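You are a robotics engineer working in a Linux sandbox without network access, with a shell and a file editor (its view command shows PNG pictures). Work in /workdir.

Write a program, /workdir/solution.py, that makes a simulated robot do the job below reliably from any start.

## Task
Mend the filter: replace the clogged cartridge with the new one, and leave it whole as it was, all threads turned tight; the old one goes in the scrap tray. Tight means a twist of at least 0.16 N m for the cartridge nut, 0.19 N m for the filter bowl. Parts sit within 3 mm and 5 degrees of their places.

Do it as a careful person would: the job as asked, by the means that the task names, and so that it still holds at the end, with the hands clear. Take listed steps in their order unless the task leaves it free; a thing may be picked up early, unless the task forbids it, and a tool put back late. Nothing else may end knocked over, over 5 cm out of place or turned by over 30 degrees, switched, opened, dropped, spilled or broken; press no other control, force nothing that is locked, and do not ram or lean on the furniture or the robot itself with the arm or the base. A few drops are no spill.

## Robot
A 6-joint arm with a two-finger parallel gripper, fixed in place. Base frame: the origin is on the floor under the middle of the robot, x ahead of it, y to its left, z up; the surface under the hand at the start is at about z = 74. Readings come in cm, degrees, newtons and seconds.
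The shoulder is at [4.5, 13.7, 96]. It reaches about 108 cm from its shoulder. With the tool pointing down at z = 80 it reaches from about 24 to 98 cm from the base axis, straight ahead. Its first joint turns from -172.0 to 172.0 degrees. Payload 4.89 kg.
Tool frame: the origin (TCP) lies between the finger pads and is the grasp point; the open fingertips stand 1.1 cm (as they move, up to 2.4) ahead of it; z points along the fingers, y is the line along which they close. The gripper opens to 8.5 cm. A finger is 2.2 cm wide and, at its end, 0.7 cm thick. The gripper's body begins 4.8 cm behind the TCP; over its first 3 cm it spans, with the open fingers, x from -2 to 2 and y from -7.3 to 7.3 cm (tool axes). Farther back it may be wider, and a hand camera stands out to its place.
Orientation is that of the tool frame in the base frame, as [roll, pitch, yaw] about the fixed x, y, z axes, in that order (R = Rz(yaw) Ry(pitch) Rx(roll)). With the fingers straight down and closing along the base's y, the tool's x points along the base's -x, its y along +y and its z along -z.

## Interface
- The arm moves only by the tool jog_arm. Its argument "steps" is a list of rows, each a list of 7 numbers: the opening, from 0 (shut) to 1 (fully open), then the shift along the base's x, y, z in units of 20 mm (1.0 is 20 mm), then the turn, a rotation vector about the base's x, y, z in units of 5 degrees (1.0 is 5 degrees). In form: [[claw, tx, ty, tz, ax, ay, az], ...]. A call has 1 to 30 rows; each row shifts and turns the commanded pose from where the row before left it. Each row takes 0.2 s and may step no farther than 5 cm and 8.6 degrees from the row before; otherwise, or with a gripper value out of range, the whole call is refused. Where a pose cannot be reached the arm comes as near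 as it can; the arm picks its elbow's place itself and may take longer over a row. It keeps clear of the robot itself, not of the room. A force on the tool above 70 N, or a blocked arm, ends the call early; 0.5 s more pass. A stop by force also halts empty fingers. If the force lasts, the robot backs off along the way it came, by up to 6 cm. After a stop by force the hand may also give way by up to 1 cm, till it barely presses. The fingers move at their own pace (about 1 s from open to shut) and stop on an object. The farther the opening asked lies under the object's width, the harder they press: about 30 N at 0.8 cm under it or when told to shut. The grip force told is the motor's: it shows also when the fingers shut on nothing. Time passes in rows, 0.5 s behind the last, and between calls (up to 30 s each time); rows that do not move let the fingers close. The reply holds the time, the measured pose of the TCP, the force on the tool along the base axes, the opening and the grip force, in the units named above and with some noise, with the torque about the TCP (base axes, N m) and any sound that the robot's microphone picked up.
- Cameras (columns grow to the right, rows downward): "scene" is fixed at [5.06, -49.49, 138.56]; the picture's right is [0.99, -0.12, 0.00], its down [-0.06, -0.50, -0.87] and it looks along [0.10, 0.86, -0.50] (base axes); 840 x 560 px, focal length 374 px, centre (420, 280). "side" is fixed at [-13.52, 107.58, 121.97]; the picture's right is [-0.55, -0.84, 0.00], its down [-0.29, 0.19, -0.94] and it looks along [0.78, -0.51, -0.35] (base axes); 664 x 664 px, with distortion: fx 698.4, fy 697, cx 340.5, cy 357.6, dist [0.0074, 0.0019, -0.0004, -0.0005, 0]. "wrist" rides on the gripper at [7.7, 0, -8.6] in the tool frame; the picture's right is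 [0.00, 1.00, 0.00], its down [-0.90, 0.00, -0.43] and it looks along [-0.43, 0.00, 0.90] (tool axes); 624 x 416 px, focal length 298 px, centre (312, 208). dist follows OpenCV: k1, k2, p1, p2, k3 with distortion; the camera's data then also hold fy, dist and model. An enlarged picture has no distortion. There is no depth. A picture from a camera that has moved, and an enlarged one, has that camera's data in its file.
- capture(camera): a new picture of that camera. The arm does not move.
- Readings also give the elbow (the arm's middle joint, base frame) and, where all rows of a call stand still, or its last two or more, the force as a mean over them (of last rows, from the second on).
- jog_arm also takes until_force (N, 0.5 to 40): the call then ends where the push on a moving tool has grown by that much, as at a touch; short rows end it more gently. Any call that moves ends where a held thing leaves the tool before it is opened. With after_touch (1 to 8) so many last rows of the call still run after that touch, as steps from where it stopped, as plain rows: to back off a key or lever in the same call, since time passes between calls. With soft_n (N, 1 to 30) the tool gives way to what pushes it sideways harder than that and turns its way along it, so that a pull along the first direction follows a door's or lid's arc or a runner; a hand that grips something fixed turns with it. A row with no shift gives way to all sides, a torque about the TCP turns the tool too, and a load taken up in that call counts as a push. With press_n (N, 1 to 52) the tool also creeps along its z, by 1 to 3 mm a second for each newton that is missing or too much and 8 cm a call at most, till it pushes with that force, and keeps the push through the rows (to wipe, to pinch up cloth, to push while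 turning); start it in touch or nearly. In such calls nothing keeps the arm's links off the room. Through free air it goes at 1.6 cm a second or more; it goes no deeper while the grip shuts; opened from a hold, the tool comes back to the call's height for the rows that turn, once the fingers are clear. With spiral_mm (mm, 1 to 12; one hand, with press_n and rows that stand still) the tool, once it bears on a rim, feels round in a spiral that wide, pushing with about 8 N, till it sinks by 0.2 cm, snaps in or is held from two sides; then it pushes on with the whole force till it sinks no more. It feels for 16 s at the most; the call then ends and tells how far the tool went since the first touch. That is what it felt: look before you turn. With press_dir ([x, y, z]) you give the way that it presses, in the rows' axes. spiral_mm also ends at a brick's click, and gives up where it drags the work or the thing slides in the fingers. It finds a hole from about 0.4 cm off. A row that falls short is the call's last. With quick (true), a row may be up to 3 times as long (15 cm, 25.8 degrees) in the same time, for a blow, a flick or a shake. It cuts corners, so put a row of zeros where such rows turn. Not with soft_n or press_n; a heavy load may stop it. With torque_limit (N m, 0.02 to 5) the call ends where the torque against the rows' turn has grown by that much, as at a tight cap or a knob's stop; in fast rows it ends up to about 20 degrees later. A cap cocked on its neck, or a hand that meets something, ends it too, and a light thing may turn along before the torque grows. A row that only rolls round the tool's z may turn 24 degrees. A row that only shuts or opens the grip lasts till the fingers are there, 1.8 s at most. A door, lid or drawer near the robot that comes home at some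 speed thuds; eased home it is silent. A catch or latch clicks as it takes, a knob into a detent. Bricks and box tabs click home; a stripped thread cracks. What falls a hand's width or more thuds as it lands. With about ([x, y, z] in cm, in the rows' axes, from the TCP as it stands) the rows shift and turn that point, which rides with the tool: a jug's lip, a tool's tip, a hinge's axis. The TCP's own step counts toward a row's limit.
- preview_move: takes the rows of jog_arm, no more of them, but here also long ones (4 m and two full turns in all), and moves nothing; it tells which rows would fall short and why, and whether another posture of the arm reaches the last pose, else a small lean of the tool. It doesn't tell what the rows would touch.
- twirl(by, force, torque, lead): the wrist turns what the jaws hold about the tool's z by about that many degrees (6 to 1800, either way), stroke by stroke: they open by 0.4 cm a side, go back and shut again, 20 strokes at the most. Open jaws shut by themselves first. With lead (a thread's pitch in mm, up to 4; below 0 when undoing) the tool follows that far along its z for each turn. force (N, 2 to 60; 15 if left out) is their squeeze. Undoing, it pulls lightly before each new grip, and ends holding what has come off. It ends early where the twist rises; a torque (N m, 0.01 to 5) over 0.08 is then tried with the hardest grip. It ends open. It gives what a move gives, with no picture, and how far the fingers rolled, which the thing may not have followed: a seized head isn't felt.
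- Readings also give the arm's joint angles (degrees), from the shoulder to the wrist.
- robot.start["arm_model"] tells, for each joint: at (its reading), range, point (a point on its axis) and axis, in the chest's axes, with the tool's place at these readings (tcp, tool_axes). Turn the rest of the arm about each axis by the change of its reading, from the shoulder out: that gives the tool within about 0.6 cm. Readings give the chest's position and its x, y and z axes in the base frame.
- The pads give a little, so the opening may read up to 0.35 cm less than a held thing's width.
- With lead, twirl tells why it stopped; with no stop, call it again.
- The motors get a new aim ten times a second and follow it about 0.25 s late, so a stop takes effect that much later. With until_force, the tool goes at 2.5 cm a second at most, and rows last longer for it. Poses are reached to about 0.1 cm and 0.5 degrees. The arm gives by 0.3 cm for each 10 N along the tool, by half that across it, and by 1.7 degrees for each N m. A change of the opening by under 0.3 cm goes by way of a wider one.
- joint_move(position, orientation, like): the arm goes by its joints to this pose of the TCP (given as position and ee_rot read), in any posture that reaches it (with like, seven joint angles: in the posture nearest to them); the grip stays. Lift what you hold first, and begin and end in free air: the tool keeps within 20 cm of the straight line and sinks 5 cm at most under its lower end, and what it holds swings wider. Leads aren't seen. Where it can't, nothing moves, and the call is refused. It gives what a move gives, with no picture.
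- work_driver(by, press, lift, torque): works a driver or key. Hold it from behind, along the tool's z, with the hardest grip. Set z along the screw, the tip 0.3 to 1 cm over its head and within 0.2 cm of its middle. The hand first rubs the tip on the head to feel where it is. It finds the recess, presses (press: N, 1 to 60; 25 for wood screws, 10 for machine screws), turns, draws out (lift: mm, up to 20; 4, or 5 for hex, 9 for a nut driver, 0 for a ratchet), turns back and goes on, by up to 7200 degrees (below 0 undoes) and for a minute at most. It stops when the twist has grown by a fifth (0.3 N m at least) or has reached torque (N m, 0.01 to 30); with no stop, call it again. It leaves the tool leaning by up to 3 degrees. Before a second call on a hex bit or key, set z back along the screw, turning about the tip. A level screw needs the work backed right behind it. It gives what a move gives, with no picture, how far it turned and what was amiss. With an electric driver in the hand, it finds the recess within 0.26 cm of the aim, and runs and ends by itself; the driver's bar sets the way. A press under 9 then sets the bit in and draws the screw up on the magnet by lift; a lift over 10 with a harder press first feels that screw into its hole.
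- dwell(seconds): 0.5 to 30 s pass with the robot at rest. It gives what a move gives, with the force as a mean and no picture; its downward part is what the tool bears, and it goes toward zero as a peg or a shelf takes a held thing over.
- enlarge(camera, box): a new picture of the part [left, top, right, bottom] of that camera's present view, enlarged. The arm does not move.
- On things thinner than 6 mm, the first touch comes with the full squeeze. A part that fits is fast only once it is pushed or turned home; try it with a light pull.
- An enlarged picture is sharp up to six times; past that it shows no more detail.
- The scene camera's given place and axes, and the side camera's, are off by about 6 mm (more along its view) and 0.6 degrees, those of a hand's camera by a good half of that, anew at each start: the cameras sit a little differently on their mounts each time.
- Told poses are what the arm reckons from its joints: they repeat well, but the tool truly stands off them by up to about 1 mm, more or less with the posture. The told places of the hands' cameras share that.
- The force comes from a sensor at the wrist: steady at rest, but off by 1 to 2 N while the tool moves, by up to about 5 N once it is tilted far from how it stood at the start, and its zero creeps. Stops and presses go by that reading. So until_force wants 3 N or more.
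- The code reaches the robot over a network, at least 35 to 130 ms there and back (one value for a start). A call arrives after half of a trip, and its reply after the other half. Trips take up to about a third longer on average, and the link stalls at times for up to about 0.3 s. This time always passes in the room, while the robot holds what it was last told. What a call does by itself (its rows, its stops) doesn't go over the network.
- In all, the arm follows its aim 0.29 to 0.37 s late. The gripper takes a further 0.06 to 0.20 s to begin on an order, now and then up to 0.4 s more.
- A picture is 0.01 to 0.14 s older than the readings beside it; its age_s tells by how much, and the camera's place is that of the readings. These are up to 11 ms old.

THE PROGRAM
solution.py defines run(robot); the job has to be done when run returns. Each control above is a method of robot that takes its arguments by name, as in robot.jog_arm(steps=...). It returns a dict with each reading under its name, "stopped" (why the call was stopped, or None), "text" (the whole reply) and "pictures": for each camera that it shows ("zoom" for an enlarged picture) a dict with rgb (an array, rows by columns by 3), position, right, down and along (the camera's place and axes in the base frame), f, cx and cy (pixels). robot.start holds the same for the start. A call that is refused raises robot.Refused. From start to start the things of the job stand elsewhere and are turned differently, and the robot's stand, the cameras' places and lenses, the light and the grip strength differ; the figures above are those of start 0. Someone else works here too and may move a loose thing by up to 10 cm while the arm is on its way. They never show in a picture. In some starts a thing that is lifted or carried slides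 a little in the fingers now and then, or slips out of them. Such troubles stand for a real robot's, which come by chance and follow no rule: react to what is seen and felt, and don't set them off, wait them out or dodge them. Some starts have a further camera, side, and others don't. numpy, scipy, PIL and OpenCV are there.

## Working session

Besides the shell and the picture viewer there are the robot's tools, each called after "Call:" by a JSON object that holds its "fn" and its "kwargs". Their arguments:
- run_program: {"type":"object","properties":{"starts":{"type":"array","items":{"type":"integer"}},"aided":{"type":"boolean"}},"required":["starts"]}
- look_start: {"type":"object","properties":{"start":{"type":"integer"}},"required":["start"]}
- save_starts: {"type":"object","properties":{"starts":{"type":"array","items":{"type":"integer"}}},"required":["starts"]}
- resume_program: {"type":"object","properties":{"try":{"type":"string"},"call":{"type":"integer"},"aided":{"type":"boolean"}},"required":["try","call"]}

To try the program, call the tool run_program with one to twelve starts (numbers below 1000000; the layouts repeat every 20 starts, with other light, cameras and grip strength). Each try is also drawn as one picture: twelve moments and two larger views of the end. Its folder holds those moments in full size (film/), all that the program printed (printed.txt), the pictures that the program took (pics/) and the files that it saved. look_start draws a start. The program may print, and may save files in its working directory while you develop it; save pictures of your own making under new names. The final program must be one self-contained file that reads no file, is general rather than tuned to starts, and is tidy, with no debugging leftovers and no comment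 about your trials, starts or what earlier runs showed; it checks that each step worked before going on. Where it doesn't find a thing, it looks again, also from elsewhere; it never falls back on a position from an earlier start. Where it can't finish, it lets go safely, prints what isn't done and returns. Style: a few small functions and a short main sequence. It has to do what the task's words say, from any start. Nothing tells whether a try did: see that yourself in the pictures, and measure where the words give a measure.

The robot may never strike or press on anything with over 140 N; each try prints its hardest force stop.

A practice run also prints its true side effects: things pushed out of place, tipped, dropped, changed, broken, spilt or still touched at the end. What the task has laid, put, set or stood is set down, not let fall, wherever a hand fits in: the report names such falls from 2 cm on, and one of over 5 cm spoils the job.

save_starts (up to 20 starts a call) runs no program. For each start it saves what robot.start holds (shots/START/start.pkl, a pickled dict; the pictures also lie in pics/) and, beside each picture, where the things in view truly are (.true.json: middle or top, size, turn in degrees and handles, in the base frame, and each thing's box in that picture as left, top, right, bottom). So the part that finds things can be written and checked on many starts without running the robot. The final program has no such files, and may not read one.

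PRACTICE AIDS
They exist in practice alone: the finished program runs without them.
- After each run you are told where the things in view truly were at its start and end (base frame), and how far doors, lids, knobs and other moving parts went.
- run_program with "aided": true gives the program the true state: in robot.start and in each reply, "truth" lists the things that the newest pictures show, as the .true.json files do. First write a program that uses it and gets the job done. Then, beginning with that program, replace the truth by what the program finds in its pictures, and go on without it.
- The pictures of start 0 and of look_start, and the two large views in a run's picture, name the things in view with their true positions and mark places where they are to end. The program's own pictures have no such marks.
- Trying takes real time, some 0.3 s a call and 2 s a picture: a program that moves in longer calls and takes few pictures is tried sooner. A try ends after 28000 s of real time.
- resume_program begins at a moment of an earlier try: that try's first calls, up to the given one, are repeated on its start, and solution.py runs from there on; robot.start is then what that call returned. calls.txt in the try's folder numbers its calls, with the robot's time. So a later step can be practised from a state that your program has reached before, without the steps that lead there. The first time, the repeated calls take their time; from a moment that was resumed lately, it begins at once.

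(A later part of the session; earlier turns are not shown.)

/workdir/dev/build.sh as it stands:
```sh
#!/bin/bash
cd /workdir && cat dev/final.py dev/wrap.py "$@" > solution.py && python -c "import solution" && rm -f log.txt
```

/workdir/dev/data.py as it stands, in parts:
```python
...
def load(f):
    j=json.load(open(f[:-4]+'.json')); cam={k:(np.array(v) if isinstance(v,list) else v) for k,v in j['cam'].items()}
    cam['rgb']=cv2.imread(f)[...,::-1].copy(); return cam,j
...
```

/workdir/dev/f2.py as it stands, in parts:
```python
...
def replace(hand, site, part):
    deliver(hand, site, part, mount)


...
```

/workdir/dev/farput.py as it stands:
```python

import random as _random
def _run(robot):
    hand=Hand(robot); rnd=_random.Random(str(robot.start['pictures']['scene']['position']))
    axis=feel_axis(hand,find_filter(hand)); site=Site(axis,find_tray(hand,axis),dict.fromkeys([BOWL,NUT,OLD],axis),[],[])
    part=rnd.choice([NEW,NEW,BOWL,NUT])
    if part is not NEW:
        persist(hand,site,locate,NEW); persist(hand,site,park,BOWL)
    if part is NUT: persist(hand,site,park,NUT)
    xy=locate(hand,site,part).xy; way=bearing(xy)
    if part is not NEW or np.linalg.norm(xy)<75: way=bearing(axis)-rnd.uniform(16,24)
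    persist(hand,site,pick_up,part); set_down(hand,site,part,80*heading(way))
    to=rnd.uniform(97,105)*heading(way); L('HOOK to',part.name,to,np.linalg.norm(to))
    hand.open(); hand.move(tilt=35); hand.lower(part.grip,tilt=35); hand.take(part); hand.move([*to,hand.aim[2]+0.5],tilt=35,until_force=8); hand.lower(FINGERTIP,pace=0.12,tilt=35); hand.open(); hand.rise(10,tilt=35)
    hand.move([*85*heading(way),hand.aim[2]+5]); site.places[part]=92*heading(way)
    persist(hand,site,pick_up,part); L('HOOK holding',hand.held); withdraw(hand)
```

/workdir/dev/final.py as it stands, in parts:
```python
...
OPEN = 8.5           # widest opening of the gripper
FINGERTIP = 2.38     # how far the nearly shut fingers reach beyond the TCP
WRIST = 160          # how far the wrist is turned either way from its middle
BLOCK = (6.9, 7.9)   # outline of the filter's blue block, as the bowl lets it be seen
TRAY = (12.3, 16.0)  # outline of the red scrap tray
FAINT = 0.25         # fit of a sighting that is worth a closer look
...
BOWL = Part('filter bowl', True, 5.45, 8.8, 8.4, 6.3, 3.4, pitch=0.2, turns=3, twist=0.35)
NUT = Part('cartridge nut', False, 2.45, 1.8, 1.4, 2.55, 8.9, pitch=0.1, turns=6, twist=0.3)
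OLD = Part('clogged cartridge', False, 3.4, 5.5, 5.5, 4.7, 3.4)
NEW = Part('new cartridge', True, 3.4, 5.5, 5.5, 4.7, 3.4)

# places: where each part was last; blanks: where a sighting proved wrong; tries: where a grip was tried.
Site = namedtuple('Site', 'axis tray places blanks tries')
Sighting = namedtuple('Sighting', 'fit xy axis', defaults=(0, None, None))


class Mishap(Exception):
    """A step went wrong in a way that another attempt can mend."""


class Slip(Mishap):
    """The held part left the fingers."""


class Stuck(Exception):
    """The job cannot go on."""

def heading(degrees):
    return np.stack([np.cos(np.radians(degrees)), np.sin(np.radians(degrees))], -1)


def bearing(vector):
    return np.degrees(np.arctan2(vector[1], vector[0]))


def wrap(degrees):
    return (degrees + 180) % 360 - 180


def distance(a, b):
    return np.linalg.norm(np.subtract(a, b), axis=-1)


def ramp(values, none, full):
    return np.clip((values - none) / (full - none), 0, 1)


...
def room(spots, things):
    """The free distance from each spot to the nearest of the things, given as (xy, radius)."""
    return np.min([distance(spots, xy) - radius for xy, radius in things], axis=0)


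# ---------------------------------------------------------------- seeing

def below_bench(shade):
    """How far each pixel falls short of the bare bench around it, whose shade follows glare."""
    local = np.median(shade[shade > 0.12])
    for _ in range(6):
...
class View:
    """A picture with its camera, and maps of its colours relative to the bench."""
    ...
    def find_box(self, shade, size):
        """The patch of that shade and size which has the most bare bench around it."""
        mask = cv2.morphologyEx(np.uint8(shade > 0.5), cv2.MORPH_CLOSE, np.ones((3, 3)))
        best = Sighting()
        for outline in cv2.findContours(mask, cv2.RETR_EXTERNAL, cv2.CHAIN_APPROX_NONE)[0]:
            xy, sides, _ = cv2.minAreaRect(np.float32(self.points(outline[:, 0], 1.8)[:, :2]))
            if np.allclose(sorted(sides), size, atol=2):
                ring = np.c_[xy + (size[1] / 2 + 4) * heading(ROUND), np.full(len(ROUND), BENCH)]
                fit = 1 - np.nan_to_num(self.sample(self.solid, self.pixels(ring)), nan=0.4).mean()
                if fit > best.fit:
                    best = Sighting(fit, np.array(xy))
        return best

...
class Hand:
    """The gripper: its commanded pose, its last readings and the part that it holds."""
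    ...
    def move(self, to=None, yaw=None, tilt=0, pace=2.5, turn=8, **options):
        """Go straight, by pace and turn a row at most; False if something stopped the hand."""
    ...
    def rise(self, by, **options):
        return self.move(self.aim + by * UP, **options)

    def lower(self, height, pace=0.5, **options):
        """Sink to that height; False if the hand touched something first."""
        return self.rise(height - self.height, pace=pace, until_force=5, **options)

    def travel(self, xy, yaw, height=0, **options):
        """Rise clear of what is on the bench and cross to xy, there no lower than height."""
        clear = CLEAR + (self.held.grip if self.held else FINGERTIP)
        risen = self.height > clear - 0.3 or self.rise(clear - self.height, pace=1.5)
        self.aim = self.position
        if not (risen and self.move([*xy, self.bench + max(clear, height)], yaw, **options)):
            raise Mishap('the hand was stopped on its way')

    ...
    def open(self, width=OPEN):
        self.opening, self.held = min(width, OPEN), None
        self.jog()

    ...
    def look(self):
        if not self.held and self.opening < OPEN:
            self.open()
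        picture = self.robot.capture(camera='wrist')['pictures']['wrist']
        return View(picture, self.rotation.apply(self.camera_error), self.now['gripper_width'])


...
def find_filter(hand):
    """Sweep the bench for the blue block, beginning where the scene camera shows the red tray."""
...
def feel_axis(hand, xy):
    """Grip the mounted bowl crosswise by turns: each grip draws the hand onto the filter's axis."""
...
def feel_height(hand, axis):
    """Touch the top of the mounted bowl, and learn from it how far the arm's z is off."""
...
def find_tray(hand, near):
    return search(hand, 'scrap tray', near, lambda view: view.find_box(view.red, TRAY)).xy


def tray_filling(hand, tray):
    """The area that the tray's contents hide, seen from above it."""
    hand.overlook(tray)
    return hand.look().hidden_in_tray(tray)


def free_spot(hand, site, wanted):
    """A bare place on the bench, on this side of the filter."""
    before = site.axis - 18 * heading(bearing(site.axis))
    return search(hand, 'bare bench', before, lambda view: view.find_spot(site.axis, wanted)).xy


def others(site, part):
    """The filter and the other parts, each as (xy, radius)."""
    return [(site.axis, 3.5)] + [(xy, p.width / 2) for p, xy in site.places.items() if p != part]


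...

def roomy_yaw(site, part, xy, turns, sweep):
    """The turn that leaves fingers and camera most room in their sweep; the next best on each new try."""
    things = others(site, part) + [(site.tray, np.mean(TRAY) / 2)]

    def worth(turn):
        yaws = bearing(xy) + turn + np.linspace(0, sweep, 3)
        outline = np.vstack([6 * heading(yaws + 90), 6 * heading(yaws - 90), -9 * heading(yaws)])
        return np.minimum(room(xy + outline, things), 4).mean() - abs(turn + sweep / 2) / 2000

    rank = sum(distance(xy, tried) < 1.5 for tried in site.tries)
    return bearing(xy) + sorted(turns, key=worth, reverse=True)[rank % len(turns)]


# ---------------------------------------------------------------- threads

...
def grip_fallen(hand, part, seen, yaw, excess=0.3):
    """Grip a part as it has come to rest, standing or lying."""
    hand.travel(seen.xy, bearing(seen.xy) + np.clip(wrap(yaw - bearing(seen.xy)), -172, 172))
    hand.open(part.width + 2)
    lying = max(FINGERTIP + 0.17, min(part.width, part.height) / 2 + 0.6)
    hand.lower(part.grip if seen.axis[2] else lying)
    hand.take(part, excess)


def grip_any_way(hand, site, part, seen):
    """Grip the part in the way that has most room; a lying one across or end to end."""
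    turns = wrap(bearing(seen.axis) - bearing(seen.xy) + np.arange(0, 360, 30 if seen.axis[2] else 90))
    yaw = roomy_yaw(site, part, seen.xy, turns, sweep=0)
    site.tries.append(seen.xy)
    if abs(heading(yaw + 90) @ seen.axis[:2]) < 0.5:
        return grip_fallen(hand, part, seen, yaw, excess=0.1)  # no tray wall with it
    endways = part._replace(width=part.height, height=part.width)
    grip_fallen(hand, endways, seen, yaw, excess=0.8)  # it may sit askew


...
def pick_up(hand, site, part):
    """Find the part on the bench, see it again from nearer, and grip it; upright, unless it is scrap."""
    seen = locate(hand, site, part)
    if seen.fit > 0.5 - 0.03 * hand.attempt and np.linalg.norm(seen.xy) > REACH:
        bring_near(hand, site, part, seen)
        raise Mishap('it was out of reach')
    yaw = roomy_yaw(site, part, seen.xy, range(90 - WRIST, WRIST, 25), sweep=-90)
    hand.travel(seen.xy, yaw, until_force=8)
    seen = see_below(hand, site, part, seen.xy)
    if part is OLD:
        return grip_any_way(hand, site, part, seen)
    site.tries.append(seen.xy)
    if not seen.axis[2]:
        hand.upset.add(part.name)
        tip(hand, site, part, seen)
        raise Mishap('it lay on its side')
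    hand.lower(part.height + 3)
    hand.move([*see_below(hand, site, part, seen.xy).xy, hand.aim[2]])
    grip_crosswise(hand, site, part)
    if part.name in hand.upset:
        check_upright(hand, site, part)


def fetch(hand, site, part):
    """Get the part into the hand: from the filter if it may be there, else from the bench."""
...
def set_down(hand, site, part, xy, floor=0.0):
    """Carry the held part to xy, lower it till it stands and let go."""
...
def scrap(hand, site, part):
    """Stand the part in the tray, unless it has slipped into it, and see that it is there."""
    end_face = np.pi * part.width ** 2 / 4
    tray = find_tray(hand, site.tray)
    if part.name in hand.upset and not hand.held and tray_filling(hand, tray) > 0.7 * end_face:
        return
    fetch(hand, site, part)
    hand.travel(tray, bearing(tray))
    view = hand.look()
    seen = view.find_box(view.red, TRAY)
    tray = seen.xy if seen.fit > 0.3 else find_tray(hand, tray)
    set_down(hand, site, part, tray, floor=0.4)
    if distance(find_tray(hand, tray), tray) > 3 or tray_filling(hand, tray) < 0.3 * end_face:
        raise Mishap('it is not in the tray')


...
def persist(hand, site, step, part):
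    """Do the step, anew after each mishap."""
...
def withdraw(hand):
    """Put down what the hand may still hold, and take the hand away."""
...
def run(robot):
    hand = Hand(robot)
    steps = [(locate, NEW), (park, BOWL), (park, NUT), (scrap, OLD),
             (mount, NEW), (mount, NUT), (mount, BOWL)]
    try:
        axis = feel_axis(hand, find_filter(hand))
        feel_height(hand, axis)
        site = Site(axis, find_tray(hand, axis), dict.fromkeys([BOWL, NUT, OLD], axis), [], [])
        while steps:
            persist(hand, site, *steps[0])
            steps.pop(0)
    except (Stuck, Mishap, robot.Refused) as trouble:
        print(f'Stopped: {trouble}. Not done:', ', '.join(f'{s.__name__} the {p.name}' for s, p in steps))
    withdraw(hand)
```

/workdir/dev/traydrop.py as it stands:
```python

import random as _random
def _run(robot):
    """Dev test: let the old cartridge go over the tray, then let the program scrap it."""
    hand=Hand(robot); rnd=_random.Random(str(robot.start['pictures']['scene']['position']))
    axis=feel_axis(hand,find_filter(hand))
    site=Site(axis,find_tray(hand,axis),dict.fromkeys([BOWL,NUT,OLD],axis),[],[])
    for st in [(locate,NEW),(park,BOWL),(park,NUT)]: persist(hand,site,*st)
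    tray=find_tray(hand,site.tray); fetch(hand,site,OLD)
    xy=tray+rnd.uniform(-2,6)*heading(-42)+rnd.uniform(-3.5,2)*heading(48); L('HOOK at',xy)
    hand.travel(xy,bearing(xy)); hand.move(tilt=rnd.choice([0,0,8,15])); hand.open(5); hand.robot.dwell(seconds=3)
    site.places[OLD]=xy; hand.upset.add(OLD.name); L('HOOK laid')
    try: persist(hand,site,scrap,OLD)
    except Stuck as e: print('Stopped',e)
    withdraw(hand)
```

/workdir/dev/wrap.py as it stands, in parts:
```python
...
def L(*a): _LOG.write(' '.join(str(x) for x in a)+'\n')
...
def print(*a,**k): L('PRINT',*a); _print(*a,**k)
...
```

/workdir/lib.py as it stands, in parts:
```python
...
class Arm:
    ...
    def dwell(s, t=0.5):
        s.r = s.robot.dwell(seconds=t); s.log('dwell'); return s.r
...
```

View /workdir/m.png

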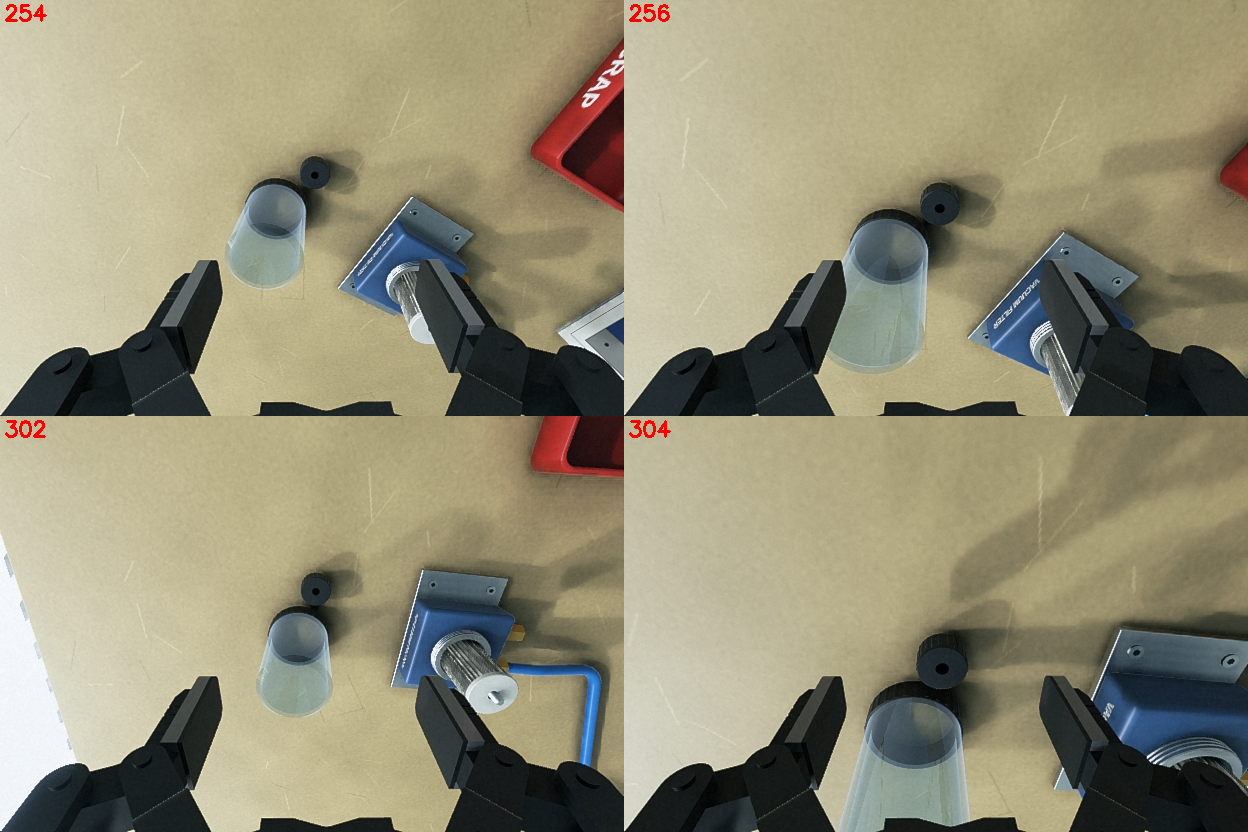

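```bash
cd /workdir && cp dev/final.py dev/final_v9.py && cat > dev/probe.py <<'E'

def _run(robot):
    hand=Hand(robot)
    axis=feel_axis(hand,find_filter(hand)); feel_height(hand,axis)
    yaw=bearing(axis)+180-10
    for w,pts in ((4.5,[(5,0),(6,0),(7,0),(8,0),(10,0),(12,0),(13.5,0),(15,0),(8,4),(8,6),(8,7.5),(8,9),(-5,0),(-6,0),(-7,0),(0,7),(0,8),(0,9),(0,10),(0,11),(3,7),(4.5,7)]),):
        hand.open(w)
        for back,side in pts:
            xy=axis+back*heading(yaw)+side*heading(yaw+90)
            hand.travel(xy,yaw)
            ok=hand.lower(2.6 if np.hypot(back,side)>8 else 5.8,pace=0.5)
            print(f'bowl centre {back} behind, {side} aside: height {hand.height:.1f} free {ok} -> underside {12.2-hand.height:.1f} above TCP')
    withdraw(hand)
E
dev/build.sh dev/probe.py
```

```text
(no output)
```

Call:
{"fn": "run_program", "kwargs": {"starts": [2]}}

```text
start 2: the program ran to its end; ended at 223 s after 99 calls; force stops 0; side effects: none; picture: runs/051_start2/film.png
truly, at the start (base frame, cm): new cartridge middle [89.3, 33.8, 76.7], turned 28.0 degrees; cartridge nut middle [70.0, 41.7, 83.8], turned -45.0 degrees; filter bowl middle [70.0, 41.7, 81.8], turned -45.0 degrees; clogged cartridge middle [70.0, 41.7, 80.1], turned -45.0 degrees; scrap top [59.4, 62.2, 74.4], turned -42.0 degrees
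truly, at the end (base frame, cm): new cartridge middle [89.3, 33.8, 76.7], turned 28.0 degrees; cartridge nut middle [70.0, 41.7, 83.8], turned -45.0 degrees; filter bowl middle [70.0, 41.7, 81.8], turned -45.0 degrees; clogged cartridge middle [70.0, 41.7, 80.1], turned -45.0 degrees; scrap top [59.4, 62.2, 74.4], turned -42.0 degrees; scrap tray middle [59.4, 62.2, 75.7], turned -42.0 degrees
bowl centre 5 behind, 0 aside: height 5.7 free True -> underside 6.5 above TCP
bowl centre 6 behind, 0 aside: height 5.7 free True -> underside 6.5 above TCP
bowl centre 7 behind, 0 aside: height 5.8 free True -> underside 6.4 above TCP
bowl centre 8 behind, 0 aside: height 5.8 free True -> underside 6.4 above TCP
bowl centre 10 behind, 0 aside: height 3.8 free False -> underside 8.4 above TCP
bowl centre 12 behind, 0 aside: height 2.6 free True -> underside 9.6 above TCP
bowl centre 13.5 behind, 0 aside: height 2.7 free True -> underside 9.5 above TCP
bowl centre 15 behind, 0 aside: height 2.6 free True -> underside 9.6 above TCP
bowl centre 8 behind, 4 aside: height 2.6 free True -> underside 9.6 above TCP
bowl centre 8 behind, 6 aside: height 2.7 free True -> underside 9.5 above TCP
bowl centre 8 behind, 7.5 aside: height 2.6 free True -> underside 9.6 above TCP
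bowl centre 8 behind, 9 aside: height 2.7 free True -> underside 9.5 above TCP
bowl centre -5 behind, 0 aside: height 14.3 free False -> underside -2.1 above TCP
bowl centre -6 behind, 0 aside: height 14.3 free False -> underside -2.1 above TCP
bowl centre -7 behind, 0 aside: height 6.5 free False -> underside 5.7 above TCP
bowl centre 0 behind, 7 aside: height 8.2 free False -> underside 4.0 above TCP
bowl centre 0 behind, 8 aside: height 14.0 free False -> underside -1.8 above TCP
bowl centre 0 behind, 9 aside: height 14.3 free False -> underside -2.1 above TCP
bowl centre 0 behind, 10 aside: height 14.3 free False -> underside -2.1 above TCP
bowl centre 0 behind, 11 aside: height 14.3 free False -> underside -2.1 above TCP
bowl centre 3 behind, 7 aside: height 14.3 free False -> underside -2.1 above TCP
bowl centre 4.5 behind, 7 aside: height 14.4 free False -> underside -2.2 above TCP
```

```bash
cd /workdir && tail -75 runs/051_start2/log.txt | cut -c1-230
```

```text
PRINT bowl centre 8 behind, 0 aside: height 5.8 free True -> underside 6.4 above TCP
44  travel t95.3 p[62.48, 38.87, 90.01] r[179.9, 0.1, 18.3] F[0.2, 0.4, 0.4] Tz-0.02 w4.48 g0
45  travel t96.2 p[60.66, 38.19, 89.9] r[179.9, 0.1, 18.3] F[0.3, -0.1, -0.2] Tz0.0 w4.48 g0
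46  lower t102.3 p[60.72, 38.24, 77.87] r[179.9, -0.1, 18.3] F[0.4, 0.1, 2.2] Tz-0.05 w4.48 g0 stopped in row 27: the force on the tool changed by as much as was asked; the commanded pose now lies on the r
PRINT bowl centre 10 behind, 0 aside: height 3.8 free False -> underside 8.4 above TCP
47  travel t104.8 p[60.62, 38.19, 89.97] r[179.9, 0.1, 18.3] F[-0.4, 0.3, 0.1] Tz-0.04 w4.48 g0
48  travel t105.8 p[58.88, 37.46, 89.89] r[179.9, 0.1, 18.3] F[0.2, 0.5, 0.8] Tz-0.02 w4.48 g0
49  lower t111.9 p[58.89, 37.45, 76.67] r[179.9, 0.2, 18.3] F[0.2, 0.2, 0.5] Tz-0.01 w4.48 g0
PRINT bowl centre 12 behind, 0 aside: height 2.6 free True -> underside 9.6 above TCP
50  travel t114.4 p[58.84, 37.46, 89.85] r[179.9, 0.1, 18.3] F[0.2, 0.3, 0.4] Tz-0.02 w4.48 g0
51  travel t115.3 p[57.39, 36.94, 89.96] r[179.9, 0.1, 18.3] F[-0.1, 0.6, 0.3] Tz-0.02 w4.48 g0
52  lower t121.4 p[57.42, 36.97, 76.72] r[179.9, 0.2, 18.3] F[0.0, -0.4, 0.6] Tz0.01 w4.48 g0
PRINT bowl centre 13.5 behind, 0 aside: height 2.7 free True -> underside 9.5 above TCP
53  travel t123.9 p[57.33, 36.93, 89.95] r[179.9, 0.1, 18.3] F[0.1, 0.0, 0.5] Tz-0.03 w4.48 g0
54  travel t124.8 p[56.04, 36.41, 89.92] r[179.9, 0.1, 18.3] F[0.3, -0.1, 0.1] Tz-0.02 w4.48 g0
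55  lower t130.9 p[56.07, 36.42, 76.69] r[179.9, 0.2, 18.3] F[0.2, -1.0, 0.4] Tz0.0 w4.48 g0
PRINT bowl centre 15 behind, 0 aside: height 2.6 free True -> underside 9.6 above TCP
56  travel t133.4 p[56.04, 36.43, 89.98] r[179.9, 0.1, 18.3] F[0.2, -0.1, 0.2] Tz-0.03 w4.48 g0
57  travel t134.5 p[58.95, 36.06, 89.88] r[179.5, -0.1, 17.8] F[0.0, -0.2, 0.3] Tz-0.02 w4.48 g0 out of reach, approached as far as the arm can: row 2 (row 2: joint 6 at its end (1 is at the shoulder); short
58  lower t140.6 p[58.95, 36.13, 76.66] r[179.9, 0.2, 17.8] F[0.0, -0.3, 0.0] Tz-0.02 w4.48 g0
PRINT bowl centre 8 behind, 4 aside: height 2.6 free True -> underside 9.6 above TCP
59  travel t143.1 p[58.9, 36.1, 89.94] r[179.9, 0.1, 17.8] F[0.5, 0.0, -0.1] Tz-0.02 w4.48 g0
60  travel t144.0 p[59.32, 36.01, 89.93] r[179.9, 0.1, 17.3] F[0.2, -0.5, 0.1] Tz-0.03 w4.48 g0 out of reach, approached as far as the arm can: row 1 (row 1: joint 6 at its end (1 is at the shoulder); short
61  lower t150.1 p[59.34, 36.01, 76.72] r[179.9, 0.1, 17.3] F[0.1, -0.7, 0.9] Tz0.01 w4.48 g0
PRINT bowl centre 8 behind, 6 aside: height 2.7 free True -> underside 9.5 above TCP
62  travel t152.7 p[59.32, 36.02, 89.9] r[179.9, 0.1, 17.3] F[-0.2, -0.7, -0.4] Tz-0.03 w4.48 g0
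63  travel t153.6 p[59.77, 35.78, 89.9] r[179.9, 0.1, 17.3] F[-0.2, -0.6, 0.4] Tz-0.01 w4.48 g0 out of reach, approached as far as the arm can: row 1 (row 1: joint 6 at its end (1 is at the shoulder); short
64  lower t159.7 p[59.82, 35.81, 76.66] r[179.9, 0.1, 17.3] F[0.0, 0.0, 0.3] Tz0.01 w4.48 g0
PRINT bowl centre 8 behind, 7.5 aside: height 2.6 free True -> underside 9.6 above TCP
65  travel t162.2 p[59.76, 35.81, 89.88] r[179.9, 0.0, 16.8] F[0.4, -0.6, -0.2] Tz-0.04 w4.48 g0
66  travel t163.1 p[60.47, 35.33, 89.92] r[179.5, -0.2, 16.4] F[0.0, -0.4, 0.3] Tz-0.02 w4.48 g0 out of reach, approached as far as the arm can: row 1 (row 1: joint 6 at its end (1 is at the shoulder); short
67  lower t169.2 p[60.48, 35.36, 76.71] r[180.0, 0.1, 16.5] F[0.8, 0.0, 0.3] Tz-0.01 w4.48 g0
PRINT bowl centre 8 behind, 9 aside: height 2.7 free True -> underside 9.5 above TCP
68  travel t171.7 p[60.43, 35.36, 89.94] r[180.0, 0.1, 16.5] F[-0.1, 0.0, -0.5] Tz-0.02 w4.48 g0
69  travel t173.2 p[67.47, 39.65, 89.94] r[179.9, 0.3, 17.6] F[0.3, -0.2, -0.2] Tz-0.02 w4.48 g0 out of reach, approached as far as the arm can: row 4 (row 4: joint 6 at its end (1 is at the shoulder); short
70  lower t174.9 p[67.47, 39.63, 88.38] r[180.0, 0.2, 17.6] F[0.3, -0.3, 1.0] Tz-0.03 w4.48 g0 stopped in row 6: the force on the tool changed by as much as was asked; the commanded pose now lies on the ro
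PRINT bowl centre -5 behind, 0 aside: height 14.3 free False -> underside -2.1 above TCP
71  travel t176.0 p[67.48, 39.64, 89.92] r[179.9, 0.2, 17.6] F[0.6, -0.2, -0.1] Tz-0.01 w4.48 g0
72  travel t177.3 p[71.48, 41.91, 89.9] r[179.5, 0.0, 18.1] F[0.5, -0.2, -0.1] Tz-0.01 w4.48 g0 out of reach, approached as far as the arm can: row 3 (row 3: joint 6 at its end (1 is at the shoulder); short
73  lower t178.9 p[71.48, 41.93, 88.38] r[-180.0, 0.3, 18.1] F[1.1, -0.3, 1.4] Tz-0.02 w4.48 g0 stopped in row 5: the force on the tool changed by as much as was asked; the commanded pose now lies on the ro
PRINT bowl centre -6 behind, 0 aside: height 14.3 free False -> underside -2.1 above TCP
74  travel t180.0 p[71.45, 41.94, 89.93] r[179.9, 0.2, 18.1] F[0.7, -0.9, -0.2] Tz-0.02 w4.48 g0
75  travel t181.1 p[73.93, 43.24, 89.92] r[179.4, 0.1, 18.5] F[0.3, -0.3, 0.3] Tz-0.01 w4.48 g0 out of reach, approached as far as the arm can: row 2 (row 2: joint 6 at its end (1 is at the shoulder); short
76  lower t186.1 p[73.91, 43.27, 80.5] r[-179.9, -0.1, 18.1] F[1.1, -0.5, 0.4] Tz-0.02 w4.48 g0 stopped in row 21: the force on the tool changed by as much as was asked; the commanded pose now lies on the r
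PRINT bowl centre -7 behind, 0 aside: height 6.5 free False -> underside 5.7 above TCP
77  travel t188.2 p[73.93, 43.27, 89.99] r[-179.9, -0.2, 18.1] F[0.2, -0.7, -0.6] Tz-0.02 w4.48 g0
78  travel t189.4 p[73.71, 42.41, 89.96] r[179.9, 0.2, 17.6] F[0.7, 0.0, 0.1] Tz0.0 w4.48 g0 out of reach, approached as far as the arm can: row 1 (row 1: joint 6 at its end (1 is at the shoulder); short
79  lower t193.6 p[73.77, 42.44, 82.2] r[179.9, 0.3, 17.6] F[2.2, 1.3, -0.8] Tz-0.05 w4.48 g1 stopped in row 19: the force on the tool changed by as much as was asked; the commanded pose now lies on the r
PRINT bowl centre 0 behind, 7 aside: height 8.2 free False -> underside 4.0 above TCP
80  travel t195.5 p[73.66, 42.43, 90.04] r[180.0, 0.0, 17.7] F[0.9, -0.8, -0.2] Tz-0.02 w4.48 g0
81  travel t196.4 p[73.5, 41.58, 90.04] r[179.6, -0.3, 17.2] F[0.7, 0.0, 0.2] Tz0.0 w4.48 g0 out of reach, approached as far as the arm can: row 1 (row 1: joint 6 at its end (1 is at the shoulder); short
82  lower t198.3 p[73.53, 41.63, 88.09] r[-179.8, 0.0, 17.1] F[1.5, 1.1, 0.7] Tz-0.05 w4.51 g0 stopped in row 7: the force on the tool changed by as much as was asked; the commanded pose now lies on the ro
PRINT bowl centre 0 behind, 8 aside: height 14.0 free False -> underside -1.8 above TCP
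83  travel t199.4 p[73.52, 41.57, 89.94] r[-180.0, 0.0, 17.2] F[0.5, -1.0, -0.3] Tz-0.03 w4.48 g0
84  travel t200.3 p[73.42, 40.71, 89.93] r[180.0, 0.0, 16.7] F[0.2, -0.4, 0.3] Tz-0.02 w4.48 g0 out of reach, approached as far as the arm can: row 1 (row 1: joint 6 at its end (1 is at the shoulder); short
85  lower t202.0 p[73.45, 40.73, 88.39] r[180.0, 0.0, 16.7] F[0.6, -0.5, 1.3] Tz0.01 w4.48 g0 stopped in row 5: the force on the tool changed by as much as was asked; the commanded pose now lies on the ro
PRINT bowl centre 0 behind, 9 aside: height 14.3 free False -> underside -2.1 above TCP
86  travel t203.1 p[73.38, 40.72, 89.89] r[180.0, 0.0, 16.7] F[0.2, -0.1, 0.3] Tz-0.02 w4.48 g0
87  travel t204.0 p[73.39, 39.88, 89.94] r[179.6, -0.3, 16.2] F[0.4, 0.2, 0.2] Tz-0.02 w4.48 g0 out of reach, approached as far as the arm can: row 1 (row 1: joint 6 at its end (1 is at the shoulder); short
88  lower t205.7 p[73.37, 39.87, 88.39] r[180.0, 0.0, 16.2] F[0.8, -0.4, 1.5] Tz-0.01 w4.48 g0 stopped in row 5: the force on the tool changed by as much as was asked; the commanded pose now lies on the ro
PRINT bowl centre 0 behind, 10 aside: height 14.3 free False -> underside -2.1 above TCP
89  travel t206.8 p[73.38, 39.89, 89.9] r[180.0, 0.0, 16.2] F[1.1, -0.5, -0.1] Tz-0.03 w4.48 g0
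90  travel t207.7 p[73.33, 39.02, 89.91] r[179.5, -0.3, 15.7] F[0.3, -0.1, 0.7] Tz0.0 w4.48 g0 out of reach, approached as far as the arm can: row 1 (row 1: joint 6 at its end (1 is at the shoulder); short
91  lower t209.4 p[73.34, 39.05, 88.37] r[-179.9, 0.0, 15.7] F[0.5, -0.7, 1.5] Tz-0.01 w4.48 g0 stopped in row 6: the force on the tool changed by as much as was asked; the commanded pose now lies on the ro
PRINT bowl centre 0 behind, 11 aside: height 14.3 free False -> underside -2.1 above TCP
92  travel t210.5 p[73.32, 39.06, 89.89] r[-180.0, -0.1, 15.7] F[0.8, -0.4, 0.5] Tz-0.02 w4.48 g0
93  travel t211.4 p[72.6, 38.42, 89.96] r[-180.0, -0.1, 15.2] F[0.5, -0.7, 0.2] Tz-0.02 w4.48 g0 out of reach, approached as far as the arm can: row 1 (row 1: joint 6 at its end (1 is at the shoulder); short
94  lower t213.0 p[72.61, 38.42, 88.38] r[-180.0, 0.0, 15.2] F[1.1, -0.4, 2.2] Tz-0.02 w4.48 g0 stopped in row 5: the force on the tool changed by as much as was asked; the commanded pose now lies on the ro
PRINT bowl centre 3 behind, 7 aside: height 14.3 free False -> underside -2.1 above TCP
95  travel t214.3 p[72.66, 38.37, 89.92] r[-180.0, -0.1, 15.2] F[0.7, -0.3, 0.0] Tz-0.02 w4.48 g0
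96  travel t215.2 p[71.88, 37.82, 89.89] r[179.3, 0.1, 15.2] F[1.0, 0.2, 0.0] Tz-0.02 w4.48 g0 out of reach, approached as far as the arm can: row 1 (row 1: joint 6 at its end (1 is at the shoulder); short
97  lower t216.9 p[71.82, 37.89, 88.4] r[180.0, -0.1, 15.2] F[0.9, -0.3, 1.2] Tz-0.01 w4.48 g0 stopped in row 5: the force on the tool changed by as much as was asked; the commanded pose now lies on the ro
PRINT bowl centre 4.5 behind, 7 aside: height 14.4 free False -> underside -2.2 above TCP
98  travel<overlook<withdraw t218.0 p[71.81, 37.89, 89.87] r[179.9, -0.1, 15.2] F[0.4, 0.3, 0.4] Tz-0.03 w4.48 g0
99  travel<overlook<withdraw t222.9 p[58.59, 30.69, 106.1] r[-179.9, 0.0, -152.3] F[0.5, -0.3, -0.1] Tz-0.02 w4.48 g0
```

View /workdir/runs/051_start2/film.png

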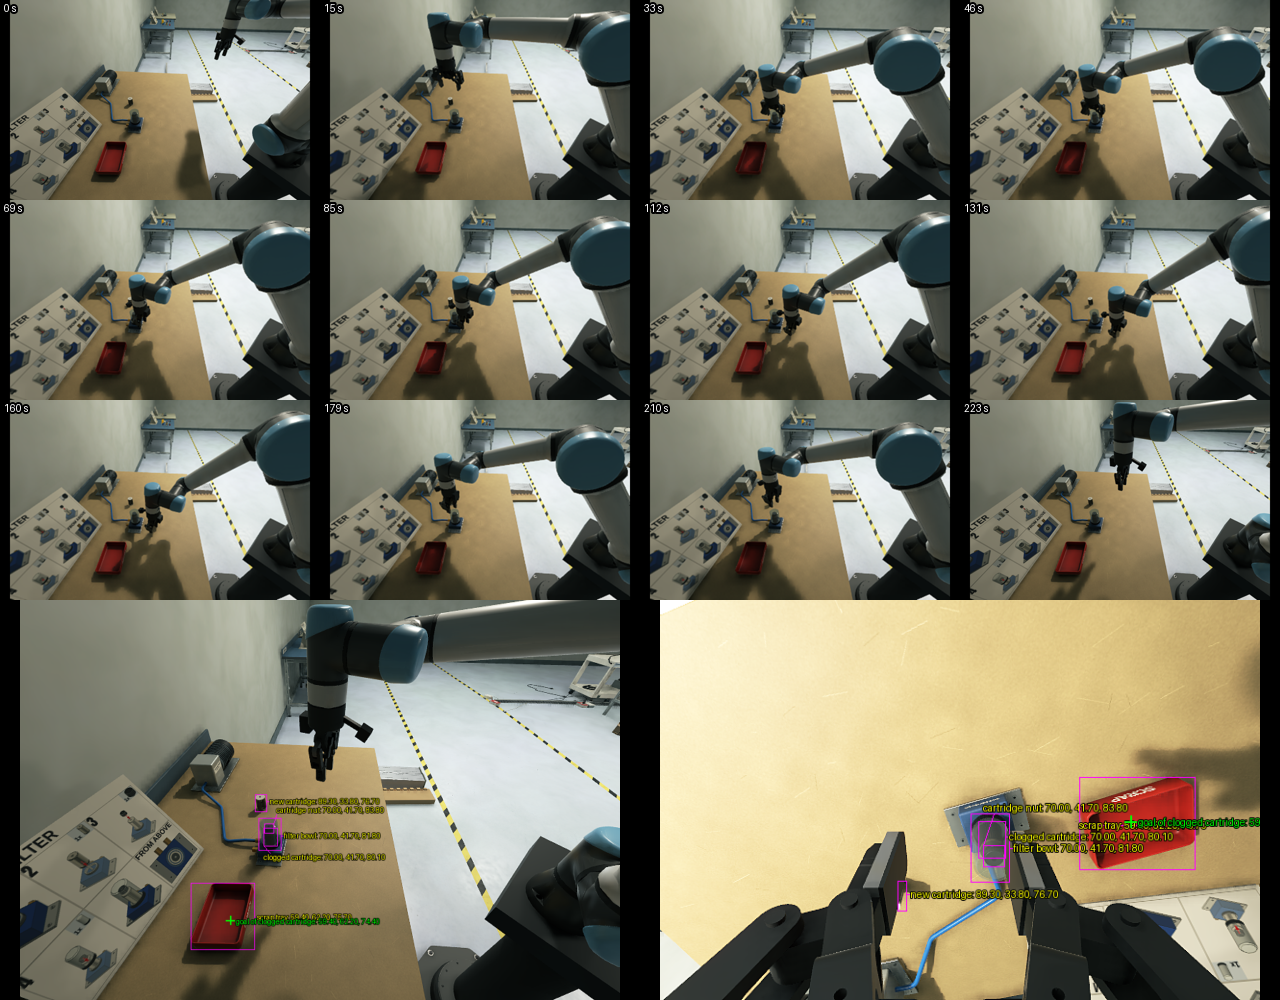

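```bash
cd /workdir && python - <<'E'
s=open('dev/final.py').read()
def rep(a,b):
    global s
    assert s.count(a)==1,(s.count(a),a)
    s=s.replace(a,b)
rep('''# places: where each part was last; blanks: where a sighting proved wrong; tries: where a grip was tried.
Site = namedtuple('Site', 'axis tray places blanks tries')
Sighting = namedtuple('Sighting', 'fit xy axis', defaults=(0, None, None))

''','''Sighting = namedtuple('Sighting', 'fit xy axis', defaults=(0, None, None))


class Site:
    """What is known of the things on the bench."""

    def __init__(self, axis, tray):
        self.axis, self.tray = axis, tray  # xy of the filter's axis; last sighting of the tray
        self.places = dict.fromkeys([BOWL, NUT, OLD], axis)  # where each part was last
        self.blanks = []  # where a sighting proved wrong
        self.tries = []   # xy and yaw of the grips tried

''')
rep('''    return np.min([distance(spots, xy) - radius for xy, radius in things], axis=0)
''','''    return np.min([distance(spots, xy) - radius for xy, radius in things], axis=0)


def outside(tray, spots):
    """How far each spot lies outside the tray's wall; below 0 within it."""
    sides = heading(bearing(tray.axis) + np.array([90, 0]))
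    return (abs((spots - tray.xy) @ sides.T) - np.subtract(TRAY, 1) / 2).max(-1)
''')
rep('''TRAY = (12.3, 16.0)  # outline of the red scrap tray''','''TRAY = (12.3, 16.0)  # outline of the red scrap tray, which its flanks widen by 1 cm''')
rep('''        """The patch of that shade and size which has the most bare bench around it."""''',
    '''        """The patch of that shade and size with the most bare bench around it; its axis is lengthwise."""''')
rep("xy, sides, _ = cv2.minAreaRect","xy, sides, turn = cv2.minAreaRect")
rep("best = Sighting(fit, np.array(xy))","best = Sighting(fit, np.array(xy), heading(turn + 90 * np.argmax(sides)))")
rep("lambda view: view.find_box(view.red, TRAY)).xy","lambda view: view.find_box(view.red, TRAY))")
a=s.index('def roomy_yaw'); b=s.index('# ---------------------------------------------------------------- threads')
s=s[:a]+'''def clearance(site, part, xy, yaw, sweep):
    """The least gap from the hand over xy, as it turns from yaw by sweep, to the things around."""
    line = np.linspace(-1, 1, 9)[:, None, None] * heading(yaw + 90 + np.linspace(0, sweep, 7))
    fingers = outside(site.tray, xy + (part.width / 2 + 2.5) * line) * np.sign(outside(site.tray, xy))
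    body = room(xy + 7 * line, others(site, part))
    return min(fingers.min() - 1.5, body.min() - 2)


def roomy_yaw(site, part, xy, turns, sweep):
    """Of these turns, one with room for the hand and its camera, and unlike those tried there before."""
    tried = np.array([yaw for place, yaw in site.tries if distance(place, xy) < 1.5])

    def worth(turn):
        yaw = bearing(xy) + turn
        camera = distance(xy - 8 * heading(yaw + np.linspace(0, sweep, 7)), site.axis).min()
        return (min(clearance(site, part, xy, yaw, sweep), 2) + ramp(camera, 2, 7)
                - ramp(abs(wrap(yaw - tried)), 30, 0).sum() - abs(turn + sweep / 2) / 2000)

    return bearing(xy) + max(turns, key=worth)


'''+s[b:]
rep('''    hand.travel(seen.xy, bearing(seen.xy) + np.clip(wrap(yaw - bearing(seen.xy)), -172, 172))
''','''    hand.travel(seen.xy, bearing(seen.xy))
    hand.move(yaw=hand.middle + np.clip(wrap(yaw - hand.middle), -175, 175), turn=23)
''')
rep('''    turns = wrap(bearing(seen.axis) - bearing(seen.xy) + np.arange(0, 360, 30 if seen.axis[2] else 90))
    yaw = roomy_yaw(site, part, seen.xy, turns, sweep=0)
    site.tries.append(seen.xy)
    if abs(heading(yaw + 90) @ seen.axis[:2]) < 0.5:
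        return grip_fallen(hand, part, seen, yaw, excess=0.1)  # no tray wall with it
''','''    step = 5 if seen.axis[2] else 90 if part.height < OPEN else 180
    turns = wrap(bearing(seen.axis) - bearing(seen.xy) + np.arange(0, 360, step))
    yaw = roomy_yaw(site, part, seen.xy, turns, sweep=0)
    site.tries.append((seen.xy, yaw))
    if abs(heading(yaw + 90) @ seen.axis[:2]) < 0.5:
        return grip_fallen(hand, part, seen, yaw, excess=0.03 * part.width)  # no tray wall with it
''')
rep('''range(90 - WRIST, WRIST, 25), sweep=-90)''','''range(90 - WRIST, WRIST, 10), sweep=-90)''')
rep('''    site.tries.append(seen.xy)
    if not seen.axis[2]:
''','''    if clearance(site, part, seen.xy, yaw, sweep=-90) < 0:
        spot = free_spot(hand, site, wanted=10)
        grip_any_way(hand, site, part, seen)
        set_down(hand, site, part, spot)
        raise Mishap('it was hemmed in')
    site.tries.append((seen.xy, yaw))
    if not seen.axis[2]:
''')
rep('''    tray = find_tray(hand, site.tray)
    if part.name in hand.upset and not hand.held and tray_filling(hand, tray) > 0.7 * end_face:
        return
    fetch(hand, site, part)
    hand.travel(tray, bearing(tray))
    view = hand.look()
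    seen = view.find_box(view.red, TRAY)
    tray = seen.xy if seen.fit > 0.3 else find_tray(hand, tray)
    set_down(hand, site, part, tray, floor=0.4)
    if distance(find_tray(hand, tray), tray) > 3 or tray_filling(hand, tray) < 0.3 * end_face:
''','''    site.tray = find_tray(hand, site.tray.xy)
    if part.name in hand.upset and not hand.held and tray_filling(hand, site.tray.xy) > 0.7 * end_face:
        return
    fetch(hand, site, part)
    hand.travel(site.tray.xy, bearing(site.tray.xy))
    view = hand.look()
    seen = view.find_box(view.red, TRAY)
    middle = seen.xy if seen.fit > 0.3 else find_tray(hand, site.tray.xy).xy
    set_down(hand, site, part, middle, floor=0.4)
    site.tray = find_tray(hand, middle)
    if distance(site.tray.xy, middle) > 3 or tray_filling(hand, middle) < 0.3 * end_face:
''')
rep("site = Site(axis, find_tray(hand, axis), dict.fromkeys([BOWL, NUT, OLD], axis), [], [])","site = Site(axis, find_tray(hand, axis))")
open('dev/final.py','w').write(s)
E
cat > dev/trayang.py <<'E'
import sys,glob,json,cv2,numpy as np
sys.path.insert(0,'dev'); import final as F
out=[]
for f in sorted(glob.glob('runs/05*/v_*_search_.json')+glob.glob('runs/039*/v_*_search_.json')+glob.glob('runs/05*/v_*_search_cloggedc.json')):
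    j=json.load(open(f)); p={k:np.array(v) for k,v in j['cam'].items()}; p['rgb']=cv2.imread(f[:-4]+'png')[...,::-1]
    v=F.View(p,0,j['w']); s=v.find_box(v.red,F.TRAY)
    if s.fit>0.6: out.append(round((F.bearing(s.axis)+90)%180-90,1))
print(out)
E
python dev/trayang.py; awk 'length>110' dev/final.py
```

```text
[np.float64(-42.4), np.float64(-42.5), np.float64(-42.1), np.float64(-41.7), np.float64(-42.3), np.float64(-42.3), np.float64(-42.1), np.float64(-42.1), np.float64(-41.6), np.float64(-42.1), np.float64(-42.5), np.float64(-42.4), np.float64(-41.8), np.float64(-41.7), np.float64(-41.8), np.float64(-42.2), np.float64(-41.9), np.float64(-41.9), np.float64(-42.2), np.float64(-41.7), np.float64(-42.0), np.float64(-41.9), np.float64(-41.7), np.float64(-41.7), np.float64(-41.7), np.float64(-41.9), np.float64(-41.9), np.float64(-42.1), np.float64(-42.0), np.float64(-42.2), np.float64(-42.1), np.float64(-41.6), np.float64(-41.6), np.float64(-41.9), np.float64(-41.8), np.float64(-42.0), np.float64(-42.2), np.float64(-41.7), np.float64(-41.5), np.float64(-42.2), np.float64(-41.9), np.float64(-41.9), np.float64(-42.3), np.float64(-42.1), np.float64(-42.2), np.float64(-42.1), np.float64(-42.0), np.float64(-42.0)]
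```

```bash
cd /workdir && sed -i 's/site=Site(axis,find_tray(hand,axis),dict.fromkeys(\[BOWL,NUT,OLD\],axis),\[\],\[\])/feel_height(hand,axis); site=Site(axis,find_tray(hand,axis))/; s/tray=find_tray(hand,site.tray);/tray=site.tray.xy;/' dev/farput.py dev/oldput.py dev/traydrop.py && cat > dev/hemmed.py <<'E'

import random as _random
def _run(robot):
    """Dev test: stand or lay a part in a tight place, then let the program pick it up."""
    hand=Hand(robot); rnd=_random.Random(str(robot.start['pictures']['scene']['position']))
    axis=feel_axis(hand,find_filter(hand)); feel_height(hand,axis); site=Site(axis,find_tray(hand,axis))
    part=rnd.choice([NUT,NUT,NEW,NEW,BOWL])
    for st in [(locate,NEW),(park,BOWL)]+[(park,NUT)]*(part is NUT): persist(hand,site,*st)
    persist(hand,site,pick_up,part)
    kind=rnd.choice(['long','short','filter','part']); gap=rnd.uniform(0.4,2.0); lay=rnd.random()<0.35
    if kind in('long','short'):
        n,d=(-132,5.5) if kind=='long' else (-42,7.5)
        xy=site.tray.xy+(d+part.width/2+gap)*heading(n)+rnd.uniform(-3,1.5)*heading(n+90)*(1 if kind=='long' else 1)
    elif kind=='filter':
        n=-135; xy=axis+(4.2+part.width/2+gap)*heading(n)+rnd.uniform(-2,2)*heading(n+90)
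    else:
        other=NEW if part is BOWL else BOWL; n=bearing(site.places[other]-axis)+rnd.uniform(-100,100)
        xy=site.places[other]+(other.width/2+max(part.width/2+gap,2.4))*heading(n)
    yaw=min([n,n+180],key=lambda y:abs(wrap(y-bearing(xy)+10))); 
    if lay:
        xy=xy+(part.height/2+(2 if part is not NUT else 0.5))*heading(n); yaw=n+rnd.choice([90,-90,180])
        if yaw!=n+180: xy=xy-(part.height/2+0.0)*heading(n)
    yaw=bearing(xy)+np.clip(wrap(yaw-bearing(xy)),-175,160)
    print('HOOK',part.name,kind,'lay' if lay else 'stand',np.round(xy,1),round(gap,1))
    hand.travel(xy,yaw)
    if lay:
        hand.move(tilt=45,turn=5); hand.lower(2.4,pace=0.25,tilt=45); hand.open(part.width+1); hand.rise(10,tilt=45)
    else:
        hand.lower(part.grip+2); hand.lower(FINGERTIP-1,pace=0.12); hand.open(part.width+1.5)
    hand.travel(xy,hand.yaw); hand.robot.dwell(seconds=3)
    site.places[part]=xy; hand.upset.add(part.name); L('HOOK laid')
    try: persist(hand,site,pick_up,part); print('HOOK holding',hand.held.name)
    except Stuck as e: print('Stopped',e)
    withdraw(hand)
E
dev/build.sh
```

```text
(no output)
```

Call:
{"fn": "run_program", "kwargs": {"starts": [380,382]}}

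```text
start 380: the program ran to its end; ended at 788 s after 361 calls; force stops 0; side effects: none; picture: runs/052_start380/film.png
truly, at the start (base frame, cm): new cartridge middle [59.7, 44.4, 76.7], turned 164.0 degrees; cartridge nut middle [62.9, 55.9, 83.8], turned -45.0 degrees; filter bowl middle [62.9, 55.9, 81.8], turned -45.0 degrees; clogged cartridge middle [62.9, 55.9, 80.1], turned -45.0 degrees; scrap top [52.3, 76.4, 74.4], turned -42.0 degrees
truly, at the end (base frame, cm): new cartridge middle [62.9, 55.9, 80.1], turned 7.0 degrees; cartridge nut middle [62.9, 55.9, 83.8], turned 46.0 degrees; filter bowl middle [62.9, 55.9, 81.8], turned -173.0 degrees; clogged cartridge middle [52.5, 76.6, 77.1], turned -24.0 degrees; scrap top [52.3, 76.4, 74.4], turned -42.0 degrees; scrap tray middle [52.3, 76.4, 75.7], turned -42.0 degrees
new cartridge: it was hemmed in

start 382: the program ran to its end; ended at 967 s after 438 calls; force stops 0; side effects: none; picture: runs/052_start382/film.png
truly, at the start (base frame, cm): new cartridge middle [89.3, 33.8, 76.7], turned 28.0 degrees; cartridge nut middle [70.0, 41.7, 83.8], turned -45.0 degrees; filter bowl middle [70.0, 41.7, 81.8], turned -45.0 degrees; clogged cartridge middle [70.0, 41.7, 80.1], turned -45.0 degrees; scrap top [59.4, 62.2, 74.4], turned -42.0 degrees
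truly, at the end (base frame, cm): new cartridge middle [70.1, 41.8, 80.1], turned 66.0 degrees; cartridge nut middle [70.0, 41.7, 83.8], turned 131.0 degrees; filter bowl middle [70.0, 41.7, 81.8], turned 179.0 degrees; clogged cartridge middle [59.7, 62.3, 77.1], turned 57.0 degrees; scrap top [59.4, 62.3, 74.4], turned -42.0 degrees; scrap tray middle [59.4, 62.3, 75.7], turned -42.0 degrees
clogged cartridge: it slipped out of the fingers
new cartridge: it slipped out of the fingers
new cartridge, on the filter: the fingers did not close on it
new cartridge: it lay on its side
```

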